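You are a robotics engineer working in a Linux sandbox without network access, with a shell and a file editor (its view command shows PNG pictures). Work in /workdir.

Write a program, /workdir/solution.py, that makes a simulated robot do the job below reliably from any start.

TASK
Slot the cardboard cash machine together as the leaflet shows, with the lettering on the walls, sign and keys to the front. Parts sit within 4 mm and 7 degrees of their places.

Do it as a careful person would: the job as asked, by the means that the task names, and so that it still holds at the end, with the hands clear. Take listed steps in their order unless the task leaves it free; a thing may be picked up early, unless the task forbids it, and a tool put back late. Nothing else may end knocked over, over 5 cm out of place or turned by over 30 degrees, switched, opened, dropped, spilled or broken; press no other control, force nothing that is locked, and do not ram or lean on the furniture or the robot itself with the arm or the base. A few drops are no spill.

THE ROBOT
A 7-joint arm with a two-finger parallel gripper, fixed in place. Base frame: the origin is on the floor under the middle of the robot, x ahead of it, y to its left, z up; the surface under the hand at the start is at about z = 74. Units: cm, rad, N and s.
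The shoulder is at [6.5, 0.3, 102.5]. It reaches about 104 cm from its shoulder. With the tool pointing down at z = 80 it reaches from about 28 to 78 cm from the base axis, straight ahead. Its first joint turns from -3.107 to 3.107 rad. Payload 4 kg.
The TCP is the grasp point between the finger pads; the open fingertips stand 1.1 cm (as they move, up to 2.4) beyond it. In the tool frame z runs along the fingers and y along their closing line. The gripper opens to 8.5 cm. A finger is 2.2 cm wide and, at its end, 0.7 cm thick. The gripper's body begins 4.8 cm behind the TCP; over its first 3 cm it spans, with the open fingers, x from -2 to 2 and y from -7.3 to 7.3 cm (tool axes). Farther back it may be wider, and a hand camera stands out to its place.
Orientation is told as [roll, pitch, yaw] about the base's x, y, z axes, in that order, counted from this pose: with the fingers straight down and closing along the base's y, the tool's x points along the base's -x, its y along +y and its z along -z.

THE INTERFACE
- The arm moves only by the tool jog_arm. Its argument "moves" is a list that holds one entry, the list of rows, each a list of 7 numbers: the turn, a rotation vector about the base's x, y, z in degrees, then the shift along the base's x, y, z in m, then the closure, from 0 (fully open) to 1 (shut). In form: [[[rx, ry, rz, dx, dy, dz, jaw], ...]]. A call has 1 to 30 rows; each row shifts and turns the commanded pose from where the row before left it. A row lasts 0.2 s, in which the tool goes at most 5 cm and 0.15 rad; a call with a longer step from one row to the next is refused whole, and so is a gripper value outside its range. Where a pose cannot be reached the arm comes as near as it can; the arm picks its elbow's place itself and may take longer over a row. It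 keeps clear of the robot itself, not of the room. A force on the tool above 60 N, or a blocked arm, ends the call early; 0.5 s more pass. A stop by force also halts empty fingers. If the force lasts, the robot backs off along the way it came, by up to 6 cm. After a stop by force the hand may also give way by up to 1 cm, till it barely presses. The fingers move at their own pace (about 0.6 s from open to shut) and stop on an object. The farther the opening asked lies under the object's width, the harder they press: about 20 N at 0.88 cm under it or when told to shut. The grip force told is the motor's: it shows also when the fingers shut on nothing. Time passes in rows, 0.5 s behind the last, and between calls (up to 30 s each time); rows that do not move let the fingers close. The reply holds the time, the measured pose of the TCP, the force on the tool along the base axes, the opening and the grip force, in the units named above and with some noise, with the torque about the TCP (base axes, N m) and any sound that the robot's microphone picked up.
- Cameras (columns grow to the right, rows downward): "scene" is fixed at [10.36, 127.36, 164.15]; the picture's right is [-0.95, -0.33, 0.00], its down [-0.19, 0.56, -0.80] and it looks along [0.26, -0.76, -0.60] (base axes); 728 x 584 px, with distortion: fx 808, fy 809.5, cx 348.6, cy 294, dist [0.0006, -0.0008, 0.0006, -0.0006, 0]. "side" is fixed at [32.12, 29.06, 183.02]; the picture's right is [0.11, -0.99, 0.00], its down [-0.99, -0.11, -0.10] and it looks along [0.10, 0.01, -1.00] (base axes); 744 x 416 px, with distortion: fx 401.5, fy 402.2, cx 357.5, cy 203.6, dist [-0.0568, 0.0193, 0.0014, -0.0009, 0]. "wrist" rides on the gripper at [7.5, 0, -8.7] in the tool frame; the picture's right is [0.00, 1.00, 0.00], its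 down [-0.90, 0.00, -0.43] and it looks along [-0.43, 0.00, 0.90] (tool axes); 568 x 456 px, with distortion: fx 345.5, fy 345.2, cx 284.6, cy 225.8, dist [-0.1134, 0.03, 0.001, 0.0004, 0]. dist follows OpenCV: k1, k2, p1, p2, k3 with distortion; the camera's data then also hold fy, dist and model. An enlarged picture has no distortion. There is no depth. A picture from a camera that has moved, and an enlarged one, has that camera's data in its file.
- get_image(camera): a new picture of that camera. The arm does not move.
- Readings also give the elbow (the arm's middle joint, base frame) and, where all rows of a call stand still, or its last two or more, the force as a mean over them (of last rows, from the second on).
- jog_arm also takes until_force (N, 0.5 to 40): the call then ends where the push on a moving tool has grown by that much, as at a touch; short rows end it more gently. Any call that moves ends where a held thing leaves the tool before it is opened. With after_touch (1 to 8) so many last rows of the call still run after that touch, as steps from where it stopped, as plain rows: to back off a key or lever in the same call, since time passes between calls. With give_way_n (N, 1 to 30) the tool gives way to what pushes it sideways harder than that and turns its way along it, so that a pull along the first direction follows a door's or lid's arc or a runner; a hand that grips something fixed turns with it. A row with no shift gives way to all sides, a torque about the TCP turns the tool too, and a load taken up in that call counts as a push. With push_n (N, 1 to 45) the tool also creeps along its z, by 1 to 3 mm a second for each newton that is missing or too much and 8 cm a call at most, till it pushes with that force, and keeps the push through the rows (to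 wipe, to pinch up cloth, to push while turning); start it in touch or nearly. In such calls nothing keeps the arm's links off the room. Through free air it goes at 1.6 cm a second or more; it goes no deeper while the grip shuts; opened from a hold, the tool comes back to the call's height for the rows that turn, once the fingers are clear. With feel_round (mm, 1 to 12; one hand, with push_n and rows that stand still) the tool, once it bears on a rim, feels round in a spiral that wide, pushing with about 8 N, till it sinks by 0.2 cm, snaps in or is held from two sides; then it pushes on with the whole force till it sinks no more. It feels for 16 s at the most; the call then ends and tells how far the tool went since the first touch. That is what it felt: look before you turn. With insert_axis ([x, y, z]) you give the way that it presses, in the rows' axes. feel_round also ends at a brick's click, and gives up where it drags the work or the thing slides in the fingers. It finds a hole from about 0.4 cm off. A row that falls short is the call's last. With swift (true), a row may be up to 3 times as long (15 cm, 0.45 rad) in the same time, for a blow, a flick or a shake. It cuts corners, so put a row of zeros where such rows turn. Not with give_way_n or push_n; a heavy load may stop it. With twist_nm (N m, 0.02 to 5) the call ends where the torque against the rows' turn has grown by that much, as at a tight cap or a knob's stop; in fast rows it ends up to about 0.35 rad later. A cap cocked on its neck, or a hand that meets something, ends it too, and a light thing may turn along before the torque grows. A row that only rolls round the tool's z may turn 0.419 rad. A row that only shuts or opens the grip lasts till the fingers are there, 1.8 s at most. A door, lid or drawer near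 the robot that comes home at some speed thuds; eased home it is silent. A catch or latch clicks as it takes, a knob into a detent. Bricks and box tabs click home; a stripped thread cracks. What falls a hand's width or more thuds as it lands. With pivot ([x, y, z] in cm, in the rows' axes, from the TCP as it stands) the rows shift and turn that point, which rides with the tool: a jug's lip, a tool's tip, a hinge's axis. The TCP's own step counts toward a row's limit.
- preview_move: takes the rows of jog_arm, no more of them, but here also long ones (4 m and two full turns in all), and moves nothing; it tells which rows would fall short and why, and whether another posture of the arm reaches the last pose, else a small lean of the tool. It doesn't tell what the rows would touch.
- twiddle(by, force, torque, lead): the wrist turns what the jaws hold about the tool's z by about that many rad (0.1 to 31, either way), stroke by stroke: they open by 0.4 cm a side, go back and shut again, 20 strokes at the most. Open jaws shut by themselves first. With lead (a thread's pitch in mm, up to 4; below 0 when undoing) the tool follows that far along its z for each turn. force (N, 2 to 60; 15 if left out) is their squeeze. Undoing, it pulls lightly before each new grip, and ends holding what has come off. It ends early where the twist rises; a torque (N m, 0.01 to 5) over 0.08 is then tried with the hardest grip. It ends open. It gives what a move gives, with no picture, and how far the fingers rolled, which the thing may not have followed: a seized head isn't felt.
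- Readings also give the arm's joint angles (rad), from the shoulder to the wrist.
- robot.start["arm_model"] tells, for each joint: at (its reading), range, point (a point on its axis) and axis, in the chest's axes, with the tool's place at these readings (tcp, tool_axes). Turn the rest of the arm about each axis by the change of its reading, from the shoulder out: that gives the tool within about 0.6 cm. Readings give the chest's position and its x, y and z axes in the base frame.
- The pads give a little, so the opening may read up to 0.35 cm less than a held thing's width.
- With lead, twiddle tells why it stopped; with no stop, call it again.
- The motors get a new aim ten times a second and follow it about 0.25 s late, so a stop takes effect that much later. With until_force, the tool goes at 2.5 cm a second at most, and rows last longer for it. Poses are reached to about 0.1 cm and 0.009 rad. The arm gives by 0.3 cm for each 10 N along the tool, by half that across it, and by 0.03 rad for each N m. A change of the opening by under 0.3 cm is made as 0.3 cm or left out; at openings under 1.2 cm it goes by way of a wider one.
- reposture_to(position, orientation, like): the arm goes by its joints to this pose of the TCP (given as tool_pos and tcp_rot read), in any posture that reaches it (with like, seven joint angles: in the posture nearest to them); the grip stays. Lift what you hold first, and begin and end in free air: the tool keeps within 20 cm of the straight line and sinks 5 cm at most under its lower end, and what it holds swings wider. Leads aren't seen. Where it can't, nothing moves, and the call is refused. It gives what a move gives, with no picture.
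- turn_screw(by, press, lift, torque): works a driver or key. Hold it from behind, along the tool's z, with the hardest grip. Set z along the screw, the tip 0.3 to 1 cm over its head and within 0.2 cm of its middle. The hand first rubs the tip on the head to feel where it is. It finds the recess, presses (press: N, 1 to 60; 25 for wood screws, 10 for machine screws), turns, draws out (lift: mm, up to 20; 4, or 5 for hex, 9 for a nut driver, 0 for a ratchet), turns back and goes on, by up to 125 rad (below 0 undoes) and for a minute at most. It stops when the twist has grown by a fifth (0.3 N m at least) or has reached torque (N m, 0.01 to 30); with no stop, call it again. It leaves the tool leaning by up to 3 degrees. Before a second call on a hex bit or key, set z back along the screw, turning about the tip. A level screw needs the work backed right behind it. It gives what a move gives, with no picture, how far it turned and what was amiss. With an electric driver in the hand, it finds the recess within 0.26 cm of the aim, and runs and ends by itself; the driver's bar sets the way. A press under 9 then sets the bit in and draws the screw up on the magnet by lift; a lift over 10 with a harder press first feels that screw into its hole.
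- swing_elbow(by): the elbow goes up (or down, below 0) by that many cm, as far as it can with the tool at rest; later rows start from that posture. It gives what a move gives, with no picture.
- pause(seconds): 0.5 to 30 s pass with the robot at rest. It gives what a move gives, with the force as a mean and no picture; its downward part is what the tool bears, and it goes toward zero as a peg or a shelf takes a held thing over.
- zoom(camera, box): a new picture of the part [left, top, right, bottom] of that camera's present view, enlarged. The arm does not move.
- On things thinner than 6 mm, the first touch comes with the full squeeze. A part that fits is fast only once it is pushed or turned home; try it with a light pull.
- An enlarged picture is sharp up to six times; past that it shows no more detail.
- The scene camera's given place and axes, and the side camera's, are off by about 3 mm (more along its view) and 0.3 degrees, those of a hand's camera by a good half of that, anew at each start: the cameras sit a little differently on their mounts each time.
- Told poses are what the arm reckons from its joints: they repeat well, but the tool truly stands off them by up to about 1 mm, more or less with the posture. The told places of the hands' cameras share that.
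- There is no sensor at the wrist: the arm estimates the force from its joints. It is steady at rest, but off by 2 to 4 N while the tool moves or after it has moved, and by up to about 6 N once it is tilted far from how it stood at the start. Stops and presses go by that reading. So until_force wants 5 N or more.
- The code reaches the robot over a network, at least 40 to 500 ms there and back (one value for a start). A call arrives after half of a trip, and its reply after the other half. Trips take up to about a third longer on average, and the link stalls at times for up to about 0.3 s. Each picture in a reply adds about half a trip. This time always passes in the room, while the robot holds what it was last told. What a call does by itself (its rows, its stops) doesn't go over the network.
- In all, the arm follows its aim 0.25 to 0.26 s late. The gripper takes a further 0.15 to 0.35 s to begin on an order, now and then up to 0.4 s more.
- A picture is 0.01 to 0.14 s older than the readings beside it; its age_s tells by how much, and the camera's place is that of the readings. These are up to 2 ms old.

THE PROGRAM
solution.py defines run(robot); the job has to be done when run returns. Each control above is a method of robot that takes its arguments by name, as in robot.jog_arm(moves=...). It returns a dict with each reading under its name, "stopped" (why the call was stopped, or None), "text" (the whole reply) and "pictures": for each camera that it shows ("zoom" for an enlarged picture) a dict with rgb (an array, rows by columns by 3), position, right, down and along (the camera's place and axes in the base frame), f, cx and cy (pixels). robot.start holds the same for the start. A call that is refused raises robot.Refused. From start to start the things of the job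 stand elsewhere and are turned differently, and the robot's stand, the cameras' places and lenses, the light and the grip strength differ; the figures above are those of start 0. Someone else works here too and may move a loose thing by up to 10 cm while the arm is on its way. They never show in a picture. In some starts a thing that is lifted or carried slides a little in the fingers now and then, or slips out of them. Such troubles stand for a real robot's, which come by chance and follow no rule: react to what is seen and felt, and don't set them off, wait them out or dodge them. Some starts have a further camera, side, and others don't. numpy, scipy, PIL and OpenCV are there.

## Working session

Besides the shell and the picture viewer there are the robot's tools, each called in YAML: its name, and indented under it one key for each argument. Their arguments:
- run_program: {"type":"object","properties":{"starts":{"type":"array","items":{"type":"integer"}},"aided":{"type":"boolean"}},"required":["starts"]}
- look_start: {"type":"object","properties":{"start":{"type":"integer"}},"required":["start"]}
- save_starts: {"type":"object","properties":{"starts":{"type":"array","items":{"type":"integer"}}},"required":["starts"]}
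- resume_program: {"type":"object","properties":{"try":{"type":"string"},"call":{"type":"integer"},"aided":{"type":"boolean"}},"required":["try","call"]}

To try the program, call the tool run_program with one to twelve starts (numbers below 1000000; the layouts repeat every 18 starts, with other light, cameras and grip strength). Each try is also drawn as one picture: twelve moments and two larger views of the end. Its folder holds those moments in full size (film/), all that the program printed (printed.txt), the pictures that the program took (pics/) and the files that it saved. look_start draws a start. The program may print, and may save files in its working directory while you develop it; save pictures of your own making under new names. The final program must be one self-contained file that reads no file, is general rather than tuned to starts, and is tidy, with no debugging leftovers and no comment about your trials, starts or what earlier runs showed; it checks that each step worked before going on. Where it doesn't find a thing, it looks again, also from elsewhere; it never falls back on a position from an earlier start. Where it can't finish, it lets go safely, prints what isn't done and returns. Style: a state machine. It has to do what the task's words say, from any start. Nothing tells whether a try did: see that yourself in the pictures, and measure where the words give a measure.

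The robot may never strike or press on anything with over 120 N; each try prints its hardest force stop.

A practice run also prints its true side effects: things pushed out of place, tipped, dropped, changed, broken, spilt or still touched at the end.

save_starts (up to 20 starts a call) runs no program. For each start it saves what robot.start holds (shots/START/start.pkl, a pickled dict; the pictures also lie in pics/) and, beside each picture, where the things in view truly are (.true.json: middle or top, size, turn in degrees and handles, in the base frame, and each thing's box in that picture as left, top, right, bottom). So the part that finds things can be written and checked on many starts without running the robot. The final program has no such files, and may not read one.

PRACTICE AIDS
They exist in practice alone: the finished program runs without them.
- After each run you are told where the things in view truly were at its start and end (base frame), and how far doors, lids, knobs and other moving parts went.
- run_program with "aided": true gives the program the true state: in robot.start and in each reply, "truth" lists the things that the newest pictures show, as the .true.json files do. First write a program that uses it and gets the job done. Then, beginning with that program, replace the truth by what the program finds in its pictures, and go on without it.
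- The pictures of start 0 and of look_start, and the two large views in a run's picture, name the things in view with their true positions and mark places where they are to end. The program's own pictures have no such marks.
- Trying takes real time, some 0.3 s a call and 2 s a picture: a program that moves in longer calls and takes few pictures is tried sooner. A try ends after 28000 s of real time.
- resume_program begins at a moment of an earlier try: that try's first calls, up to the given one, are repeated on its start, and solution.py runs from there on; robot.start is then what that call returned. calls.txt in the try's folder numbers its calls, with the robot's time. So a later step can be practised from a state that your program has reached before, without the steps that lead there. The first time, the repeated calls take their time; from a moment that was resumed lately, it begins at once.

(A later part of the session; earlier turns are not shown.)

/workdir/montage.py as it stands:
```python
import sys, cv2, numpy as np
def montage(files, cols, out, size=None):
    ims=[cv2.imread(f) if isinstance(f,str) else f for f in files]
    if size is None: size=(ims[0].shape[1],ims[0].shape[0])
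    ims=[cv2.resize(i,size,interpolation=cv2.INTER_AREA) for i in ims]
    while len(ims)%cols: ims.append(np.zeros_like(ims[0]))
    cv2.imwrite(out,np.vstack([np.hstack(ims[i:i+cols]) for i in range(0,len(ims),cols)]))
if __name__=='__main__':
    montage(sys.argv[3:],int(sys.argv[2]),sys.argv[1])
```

View /workdir/v/m1.png

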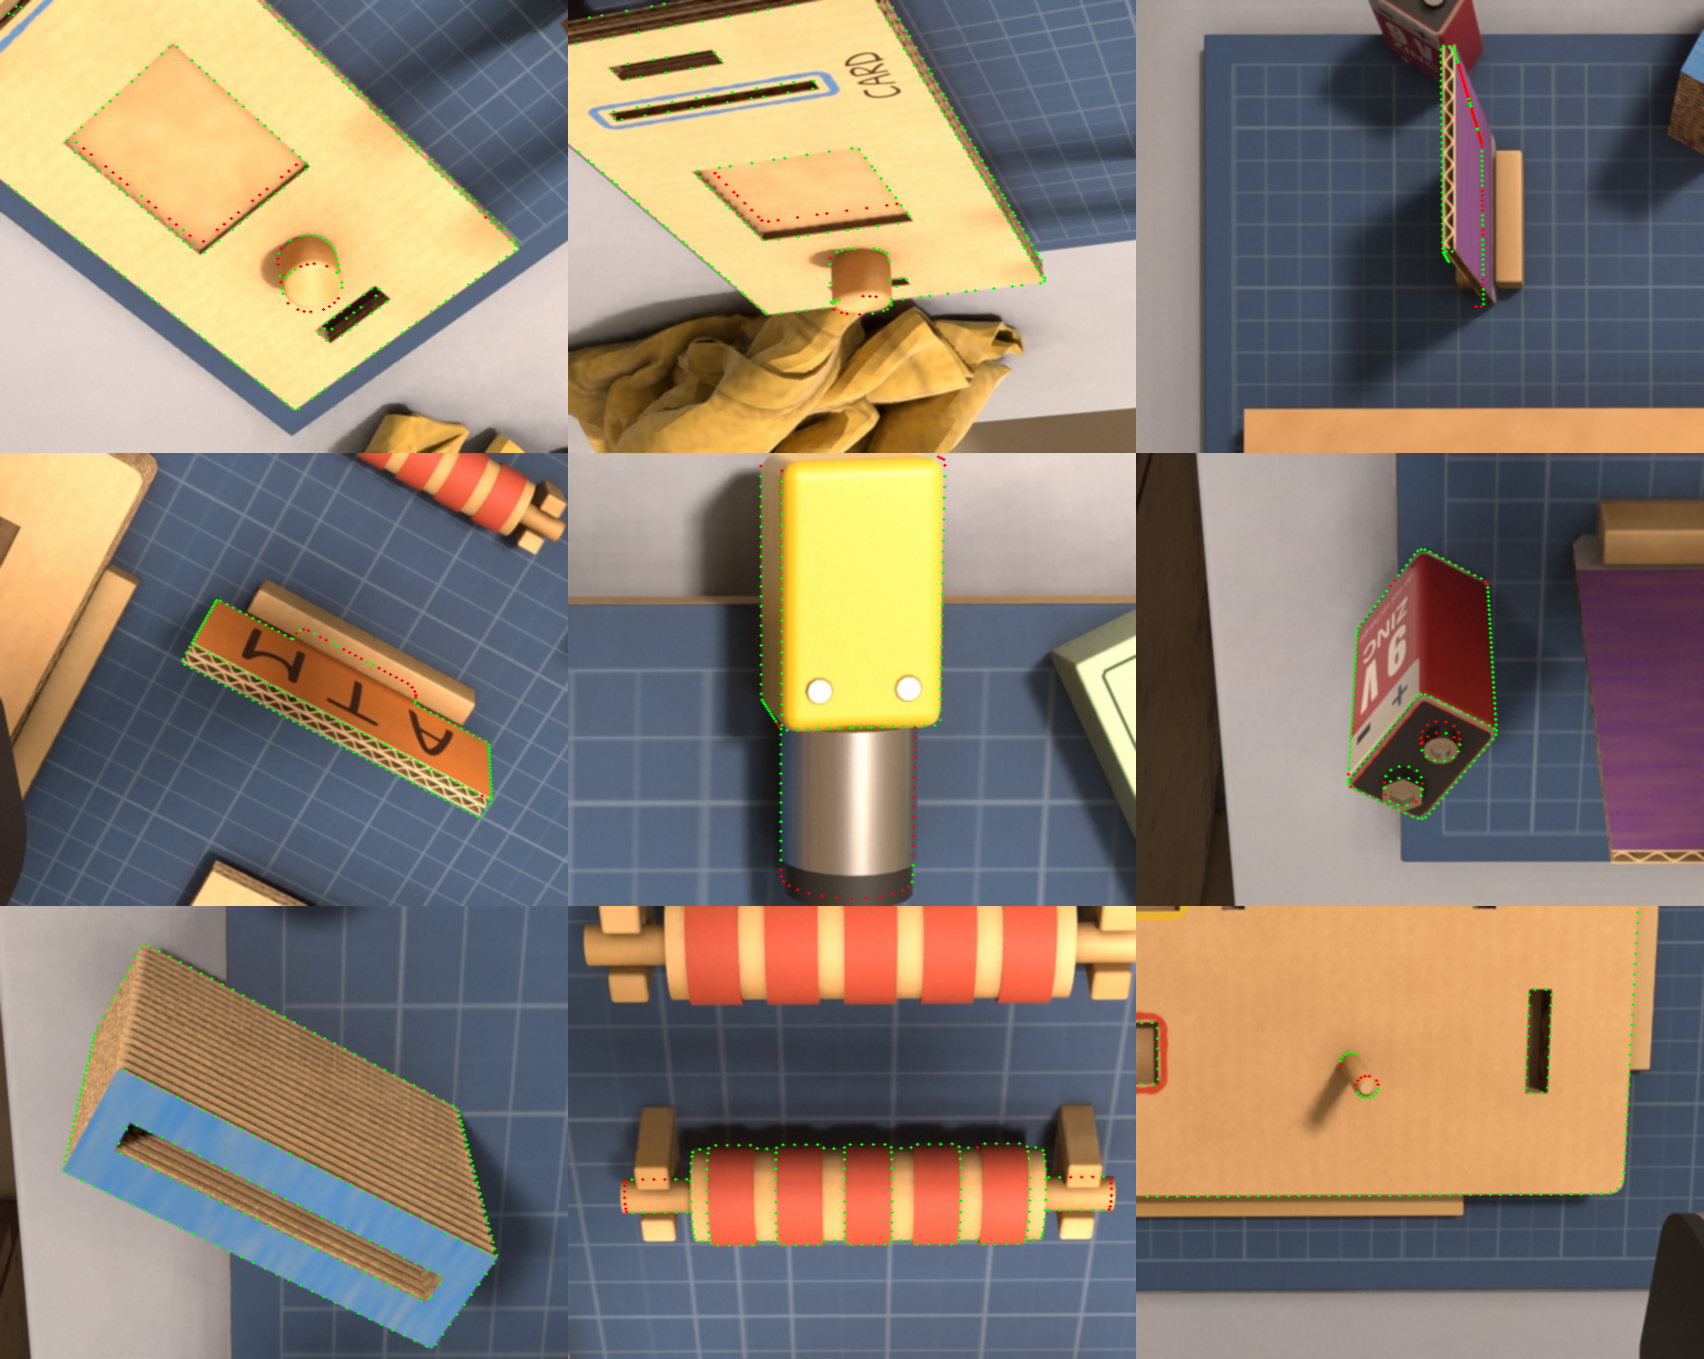

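```bash
cd /workdir; ls; wc -l src/*; cat dev.py; nproc; free -g
```

```text
ba.py
cal0.pkl
cal1.pkl
dev.py
kin.py
lib0.py
montage.py
mv.py
ortho.py
pics
runs
shots
solution.py
src
start0
t1.py
t2.py
t3.py
t4.py
t5.py
v
  223 src/a_geom.py
  146 src/b_parts.py
  186 src/c_vision.py
  555 total
import pickle,glob,os,time,json
for f in sorted(glob.glob('/workdir/src/[a-y]_*.py')): exec(compile(open(f).read(),f,'exec'))
np.set_printoptions(precision=3,suppress=True,linewidth=200)
from montage import montage
def load(n):
    r,n=n.split('/'); return pickle.load(open(glob.glob(f'/workdir/runs/{r}*/{n}.pkl')[0],'rb'))
def show(T): 
    d=unstep(T); return np.r_[d[:3],np.degrees(d[3:])]
def draw(v,fits=(),shapes=()):
    im=np.ascontiguousarray(v.rgb[...,::-1]).clip(0,255).astype(np.uint8)
    for f in fits:
        for vv,p,px,n,w in f.matches:
            if vv is v:
                for q,ww in zip(v.project(apply(f.T,p)),w): cv2.circle(im,tuple(np.rint(q*16).astype(int)),14,(0,255,0) if ww>.15 else (0,0,255),-1,cv2.LINE_AA,4)
    for s,T in shapes:
        P=apply(T,s.edges[:,0]); P=P[v.sees(P,[(s,T)])]
        for q in v.project(P): cv2.circle(im,tuple(np.rint(q*16).astype(int)),12,(255,255,0),-1,cv2.LINE_AA,4)
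    return im
def ortho(views,o,u,v,ur,vr,s=40):
    import ortho as O
    return O.ortho([dict(rgb=w.rgb.clip(0,255).astype(np.uint8),w=w) for w in views],o,u,v,ur,vr,s,proj=lambda p,P:p['w'].project(P))
2
               total        used        free      shared  buff/cache   available
Mem:               3           0           3           0           0           3
Swap:              0           0           0
```

```bash
cd /workdir; cat src/a_geom.py src/b_parts.py
```

```text
from functools import lru_cache

import cv2
import numpy as np
from scipy.ndimage import maximum_filter1d
from scipy.optimize import least_squares
from scipy.spatial.transform import Rotation

# ----------------------------------------------------------------------------
# Poses (4 x 4, cm) and solids
# ----------------------------------------------------------------------------

X, Y, Z = np.eye(3)
norm = np.linalg.norm


def unit(v):
    v = np.asarray(v, float)
    return v / np.maximum(norm(v, axis=-1, keepdims=True), 1e-12)


def pose(p=(0, 0, 0), R=None):
    T = np.eye(4)
    T[:3, 3] = p
    if R is not None:
        T[:3, :3] = R
    return T


def turn(axis, degrees):
    return Rotation.from_rotvec(unit(axis) * np.radians(degrees)).as_matrix()


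def inv(T):
    return pose(-T[:3, :3].T @ T[:3, 3], T[:3, :3].T)


def apply(T, points):
    return np.asarray(points, float) @ T[:3, :3].T + T[:3, 3]


def step(d):
    """The pose of a shift and a rotation vector, given as six numbers."""
    return pose(d[:3], Rotation.from_rotvec(d[3:]).as_matrix())


def unstep(T):
    return np.r_[T[:3, 3], Rotation.from_matrix(T[:3, :3]).as_rotvec()]


def shifted(T, d):
    return pose(d) @ T


def apart(A, B):
    """The distance (cm) and the angle (degrees) between two poses."""
    d = unstep(inv(A) @ B)
    return norm(d[:3]), np.degrees(norm(d[3:]))


def between(A, B, share):
    """The pose that lies this share of the straight way from A to B."""
    return A @ step(unstep(inv(A) @ B) * share)


def spread(shift, degrees, axes=None, pivot=(0, 0, 0)):
    """A 6 x 6 basis of likely pose errors, along and about axes through a pivot."""
    axes = np.eye(3) if axes is None else axes
    B = np.zeros((6, 6))
    B[:3, :3] = axes * np.broadcast_to(shift, 3)
    B[3:, 3:] = axes * np.radians(np.broadcast_to(degrees, 3))
    B[:3, 3:] = np.cross(pivot, B[3:, 3:].T).T
    return B


def rect(u, v, width, height):
    w, h = width / 2, height / 2
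    return [(u - w, v - h), (u + w, v - h), (u + w, v + h), (u - w, v + h)]


def circle(u, v, diameter, sides=28):
    a = np.arange(sides) * 2 * np.pi / sides
    return np.c_[u + diameter / 2 * np.cos(a), v + diameter / 2 * np.sin(a)]


def rounded(u, v, width, height, radius):
    a = np.radians([0, 30, 60, 90])
    corners = rect(u, v, width - 2 * radius, height - 2 * radius)
    return [(x + radius * np.cos(b), y + radius * np.sin(b))
            for k, (x, y) in enumerate(corners) for b in a + np.pi * (1 + k / 2)]


class Prism:
    """An outline with holes, drawn out from lo to hi along the axis 'x', 'y' or 'z'.

    The outline's coordinates are the two other axes, in alphabetical order.
    """

    def __init__(self, axis, lo, hi, outline, holes=(), colour='card'):
        k = 'xyz'.index(axis)
        self.axes = np.eye(3)[[i for i in range(3) if i != k] + [k]]
        self.lo, self.hi, self.colour = lo, hi, colour
        starts, ends, before = [], [], []
        for i, loop in enumerate([outline, *holes]):
            a = np.array(loop, float)
            if (cv2.contourArea(a.astype(np.float32), True) > 0) != (i == 0):
                a = a[::-1]
            starts.append(a)
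            ends.append(np.roll(a, -1, 0))
            before.append(np.roll(a, 1, 0))
        self.a, self.b, before = np.vstack(starts), np.vstack(ends), np.vstack(before)
        self.out = unit((self.b - self.a)[:, ::-1] * [1, -1])
        self.out_before = unit((self.a - before)[:, ::-1] * [1, -1])
        self.low, self.high = np.r_[self.a.min(0), lo], np.r_[self.a.max(0), hi]

    def lift(self, uv, w):
        return np.c_[uv, np.broadcast_to(w, len(uv))] @ self.axes

    def encloses(self, uv):
        u, v = uv[:, :1], uv[:, 1:2]
        (au, av), (bu, bv) = self.a.T, self.b.T
        crossing = ((av > v) != (bv > v)) & (u < au + (v - av) * (bu - au) / (bv - av + 1e-12))
        return crossing.sum(1) % 2 == 1

    def gaps(self, points):
        """The distance of each point from the solid, negative inside it."""
        p = points @ self.axes.T
        e = self.b - self.a
        d = p[:, None, :2] - self.a
        t = np.clip((d * e).sum(2) / (e * e).sum(1), 0, 1)
        side = norm(d - t[..., None] * e, axis=2).min(1) * np.where(self.encloses(p), -1, 1)
        cap = np.maximum(self.lo - p[:, 2], p[:, 2] - self.hi)
        return np.hypot(side.clip(0), cap.clip(0)) + np.minimum(np.maximum(side, cap), 0)

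    def blocks(self, points, eye):
        """Whether the solid lies between each point and the eye."""
        p = points @ self.axes.T
        d = self.axes @ eye - p
        d[np.abs(d) < 1e-9] = 1e-9
        t = np.sort([(self.low + 0.01 - p) / d, (self.high - 0.01 - p) / d], 0)
        t0, t1 = t[0].max(1).clip(0.04 / norm(d, axis=1)), t[1].min(1).clip(None, 1)
        hit = t0 < t1
        if hit.any():
            s = p[hit, :2] + t0[hit, None] * d[hit, :2]
            r = (t1 - t0)[hit, None] * d[hit, :2]
            e, g = self.b - self.a, self.a - s[:, None]
            det = r[:, :1] * e[:, 1] - r[:, 1:] * e[:, 0] + 1e-12
            along = (g[..., 0] * e[:, 1] - g[..., 1] * e[:, 0]) / det
            on = (g[..., 0] * r[:, 1:] - g[..., 1] * r[:, :1]) / det
            hit[hit] = self.encloses(s) | ((along > 0) & (along < 1) & (on > 0) & (on < 1)).any(1)
        return hit

    def edges(self, spacing):
        """Points on the convex edges, each with its direction and its two faces' normals."""
        rows = []
        up = self.axes[2]
        a0, a1 = self.lift(self.a, self.lo), self.lift(self.a, self.hi)
        run, out = self.lift(self.b - self.a, 0), self.lift(self.out, 0)
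        before = self.lift(self.out_before, 0)
        for i in range(len(self.a)):
            lines = [(a0[i], run[i], -up, out[i]), (a1[i], run[i], up, out[i])]
            if before[i] @ run[i] < 0:
                lines.append((a0[i], a1[i] - a0[i], before[i], out[i]))
            for start, d, n1, n2 in lines:
                n = max(1, round(norm(d) / spacing))
                rows += [(start + d * (j + 0.5) / n, unit(d), n1, n2) for j in range(n)]
        return np.array(rows)

    def skin(self, spacing):
        """Points on the faces, each with its normal."""
        n = np.maximum(2, np.round((self.high - self.low) / spacing)).astype(int)
        u, v, w = (self.low[i] + (np.arange(n[i]) + 0.5) / n[i] * (self.high - self.low)[i]
                   for i in range(3))
        uv = np.stack(np.meshgrid(u, v), -1).reshape(-1, 2)
        uv = uv[self.encloses(uv)]
        rows = [(p, s * self.axes[2]) for h, s in ((self.lo, -1), (self.hi, 1))
                for p in self.lift(uv, h)]
        ends = np.cumsum(norm(self.b - self.a, axis=1))
        for s in np.arange(spacing / 2, ends[-1], spacing):
            i = np.searchsorted(ends, s)
            at = self.b[i] - unit(self.b[i] - self.a[i]) * (ends[i] - s)
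            rows += [(np.r_[at, h] @ self.axes, np.r_[self.out[i], 0] @ self.axes) for h in w]
        return np.array(rows)


def box(x, y, z, colour='card'):
    return Prism('z', z[0], z[1], rect(np.mean(x), np.mean(y), np.ptp(x), np.ptp(y)), colour=colour)


class Shape:
    """A rigid body made of prisms."""

    def __init__(self, *prisms, spacing=0.3):
        self.prisms = prisms
        self.corners = np.vstack([p.lift(p.a, h) for p in prisms for h in (p.lo, p.hi)])
        self.low, self.high = self.corners.min(0), self.corners.max(0)
        self.edges = np.vstack([self.exposed(p, p.edges(spacing)) for p in prisms])
        skins = [self.exposed(p, p.skin(2 * spacing)) for p in prisms]
        self.skin = np.vstack(skins)
        self.colours = np.concatenate([[p.colour] * len(s) for p, s in zip(prisms, skins)])

    def exposed(self, prism, rows):
        for other in self.prisms:
            if other is not prism:
                rows = rows[other.gaps(rows[:, 0]) > -0.01]
        return rows

    def gaps(self, T, points, within=2.0):
        """The points' distances from the body at the pose T, told up to a limit."""
        p = apply(inv(T), points)
        gap = np.full(len(p), within)
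        for prism in self.prisms:
            q = p @ prism.axes.T
            near = ((q > prism.low - within) & (q < prism.high + within)).all(1)
            if near.any():
                gap[near] = np.minimum(gap[near], prism.gaps(p[near]))
        return gap

    def blocks(self, T, points, eye):
        back = inv(T)
        p, eye = apply(back, points), apply(back, eye)
        return np.any([prism.blocks(p, eye) for prism in self.prisms], 0)


# ----------------------------------------------------------------------------
# The kit. Its frame: origin in the middle of the base's top, x to the back,
# y to the left. Each part has these axes when it sits in its place.
# ----------------------------------------------------------------------------

MAT, TABLE = -1.8, -2.6
BOARD = 0.3


def notch(u, edge, end, width=0.68):
    """A slot with a flared mouth, for an outline that runs along `edge` toward lower u."""
    w, flare = width / 2, edge + 0.5 * np.sign(end - edge)
    return [(u + w + 0.2, edge), (u + w, flare), (u + w, end),
            (u - w, end), (u - w, flare), (u - w - 0.2, edge)]


def tab(u, edge, end, width):
    """A tab with cut corners, for an outline that runs along `edge` toward lower u."""
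    w, cut = width / 2, end - 0.4 * np.sign(end - edge)
    return [(u + w, edge), (u + w, cut), (u + w - 0.2, end),
            (u - w + 0.2, end), (u - w, cut), (u - w, edge)]


def cross_wall(height, slots, holes=()):
    h = height / 2
    outline = [(10.2, -h), *notch(8.5, -h, slots - h), *notch(-8.5, -h, slots - h),
               (-10.2, -h), (-10.2, h), (10.2, h)]
    return Shape(Prism('x', -BOARD, BOARD, outline, holes))


BASE_SLOTS = [rect(x, y, 3.06, 0.65) for x in (-4.2, 4.2) for y in (-8.5, 8.5)] \
    + [rect(-2.25, y, 5.06, 0.65) for y in (6.8, -0.45)]
POCKETS = {'red': (4.5, -4.03, 1.82, 2.75), 'yellow': (-2.82, -3.15, 6.3, 2.31),
           'blue': (-2.82, -6.35, 6.3, 1.92)}
PEG = (4.8, 3.0)
BASE = Shape(Prism('z', -0.6, 0, rounded(0, 0, 17.65, 22.43, 0.5),
                   BASE_SLOTS + [rect(*p) for p in POCKETS.values()]),
             Prism('z', 0, 3.6, circle(*PEG, 0.6, 16)))
BASE.edges = BASE.edges[BASE.edges[:, 0, 2] > -0.01]

BATTERY = Shape(Prism('z', -2.4, 2.1, rounded(0, 0, 1.7, 2.6, 0.15), colour='red'),
                *(Prism('z', 2.1, 2.4, circle(0, y, 0.7, 12), colour='any') for y in (-0.63, 0.63)),
                spacing=0.15)
MOTOR = Shape(box((-3.1, 0.6), (-1.1, 1.1), (-0.95, 0.95), 'yellow'),
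              Prism('x', 0.6, 3.1, circle(0, 0, 1.9), colour='metal'), spacing=0.15)
ROLL = Shape(Prism('z', -1.5, 1.5, circle(0, 0, 2.4), [circle(0, 0, 0.8, 16)], 'white'), spacing=0.15)
SLEEVE = Shape(Prism('z', -2.7, 2.7, rect(0, 0, 6.2, 1.8), [rect(0, 0, 5.2, 0.5)]), spacing=0.2)
MONEY = Shape(box((-4, 4), (-2.6, 2.6), (-0.6, 0.6), 'money'), spacing=0.2)
KEYS = Shape(Prism('z', -0.6, 0.6, rounded(0, 0, 4.4, 5.6, 0.3)), spacing=0.2)
BEARER = Shape(Prism('y', -BOARD, BOARD, [
    (3.6, 2.6), *notch(2.2, 2.6, 0.65, 0.66), *notch(-2.2, 2.6, 0.65, 0.66), (-3.6, 2.6),
    (-3.6, -1.4), *tab(0, -1.4, -2.55, 5.0)[::-1], (3.6, -1.4)]), spacing=0.15)
ROLLER = Shape(Prism('y', -4.4, 4.4, circle(0, 0, 0.6, 16)), Prism('y', -3.15, 3.15, circle(0, 0, 1.66)),
               *(Prism('y', y - 0.42, y + 0.42, circle(0, 0, 1.8), colour='red')
                 for y in 1.22 * np.arange(-2, 3)), spacing=0.2)
SIDE = Shape(Prism('y', -BOARD, BOARD, np.add((0, -6.92), [
    (7.8, 14), *notch(6.6, 14, 11), *tab(4.8, 14, 15, 1.6), *notch(3, 14, 11), (1.8, 14), (1.8, 6),
    *tab(-2.5, 6, 7, 2.4), *notch(-6.6, 6, 3), (-7.8, 6), (-7.8, 0),
    *tab(-4.2, 0, -1.15, 3)[::-1], *tab(4.2, 0, -1.15, 3)[::-1], (7.8, 0)])), spacing=0.2)
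FRONT = cross_wall(6, 3, [rect(3.2, 0.48, 5.8, 0.75)])
BACK = cross_wall(14, 11)
SCREEN = cross_wall(8, 5)
KNOB = (0.2, 5.8)
DECK_HOLES = [rect(0.65, y, 2.52, 0.74) for y in (-8.5, 8.5)] + [rect(0.35, -6.35, 5.2, 0.5)]
DECK = Shape(Prism('z', -0.3, 0.3, rect(0, 0, 9.3, 20.4), DECK_HOLES + [rect(0.15, 0.5, 4.52, 5.72)]),
             Prism('z', 0.3, 1.8, circle(*KNOB, 1.8)))
CARD = Shape(box((-2.5, 2.5), (-0.15, 0.15), (-3.7, 3.7), 'purple'), spacing=0.15)
ROOF = Shape(Prism('z', -0.3, 0.3, rect(0, 0, 5.8, 20.4),
                   [rect(0, y, 1.72, 0.74) for y in (-8.5, 8.5)] + [rect(0, 0, 0.65, 4.05)]))
SIGN = Shape(Prism('x', -BOARD, BOARD, [(4.5, -1.12), *tab(0, -1.12, -2.27, 4), (-4.5, -1.12),
                                        (-4.5, 2.28), (4.5, 2.28)], colour='orange'), spacing=0.2)


def rails(x, y, axis, length, gap=0.36):
    """The two low rails between which a panel stands."""
    spans = [((-length / 2, length / 2), s * np.array([gap, gap + 0.8])) for s in (-1, 1)]
    return [box(x + np.array(u), y + np.array(v), (MAT, MAT + 0.9))
            for u, v in (s if axis == 'x' else s[::-1] for s in spans)]


FIXTURES = Shape(
    box((-8.8, 8.8), (-11.2, 11.2), (MAT, -0.6)),
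    *(box((s * 8.85, s * 9.7), (-6.6, 6.6), (MAT, -0.9)) for s in (-1, 1)),
    *(box((-5.2, 5.2), (s * 11.25, s * 12.1), (MAT, -0.9)) for s in (-1, 1)),
    *(r for x in (0, 5, 10) for r in rails(x, -29, 'y', 16.4)),
    *(r for y in (25.3, 29.5) for r in rails(-15, y, 'x', 5.8)),
    *(r for y in (34, 38.5) for r in rails(-12, y, 'x', 12.5)),
    *rails(-6.2, 19, 'y', 7.2), *rails(-15, -32.5, 'x', 3, 0.2),
    *(box((x - 0.85, x + 0.85), (y - 0.3, y + 0.3), (MAT, 0)) for x in (-18, -13) for y in (13.7, 21.3)),
    spacing=3)
ROOM = Shape(box((-40, 60), (-90, 90), (TABLE - 5, TABLE)), box((-21.7, 12.3), (-40.5, 40.5), (TABLE, MAT)),
             Prism('y', -22, 24, [(17, TABLE), (30, 30), (45, TABLE)]), spacing=20)


# ----------------------------------------------------------------------------
# The hand, in the tool's frame
# ----------------------------------------------------------------------------

OPEN = 8.5


def tip(width):
    """How far the fingertips stand beyond the TCP at this opening."""
    return np.sqrt(5.75 ** 2 - (3.7 - (OPEN - width) / 2) ** 2) - 3.3


def pad_prisms(width):
    t = tip(width)
    outline = [(-1.1, t - 3.75), (1.1, t - 3.75), *rounded(0, t - 1, 2.2, 2, 0.37)[8:]]
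    return [Prism('y', *sorted((s * width / 2, s * (width / 2 + 0.64))), outline) for s in (-1, 1)]


def finger_prisms(width):
    h, t = width / 2, tip(width)
    link = np.array([(h + 0.1, t - 3.8), (h + 1.4, t - 3.8), (h + 1.4, t - 4.7), (2, -8), (0.6, -8),
                     (h + 0.1, t - 4.8)])
    outer = np.array([(h + 0.7, t - 3.7), (h + 2.9, t - 4.3), (h + 3.2, t - 4.9), (6.8, t - 9),
                      (6.5, t - 10.3), (3, -9), (h + 0.7, t - 5.2)])
    rib = np.array(rect(h + 1.0, t - 2.4, 0.8, 3.6))
    return pad_prisms(width) + [Prism('x', -x, x, outline * (s, 1)) for s in (-1, 1)
                                for x, outline in ((0.8, rib), (1.7, link), (1.2, outer))]


PALM = [Prism('x', -2, 2, [(-2.2, -4.8), (2.2, -4.8), (4.2, -8), (4.2, -10.2), (-4.2, -10.2), (-4.2, -8)]),
        Prism('z', -33, -10.1, circle(0, 0, 8, 12)), box((-5.4, -3), (-1.7, 1.7), (-12, -8.2)),
        box((3, 7.7), (-4.6, 4.6), (-16.5, -14))]
LENS = box((3.5, 9.8), (-1.7, 1.7), (-12.2, -8.2))


@lru_cache(None)
def hand_shape(width):
    """What may hide things from a camera."""
    return Shape(*finger_prisms(width), *PALM, spacing=5)


@lru_cache(None)
def hand_points(width):
    """Points all over the hand, densest on the fingers."""
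    groups = [(finger_prisms(width), 0.7), ([*PALM, LENS], 1.5)]
    return np.vstack([rows[:, 0] for prisms, spacing in groups for p in prisms
                      for rows in (p.edges(spacing), p.skin(1.6 * spacing))])


PADS = Shape(*pad_prisms(OPEN), spacing=0.15)
```

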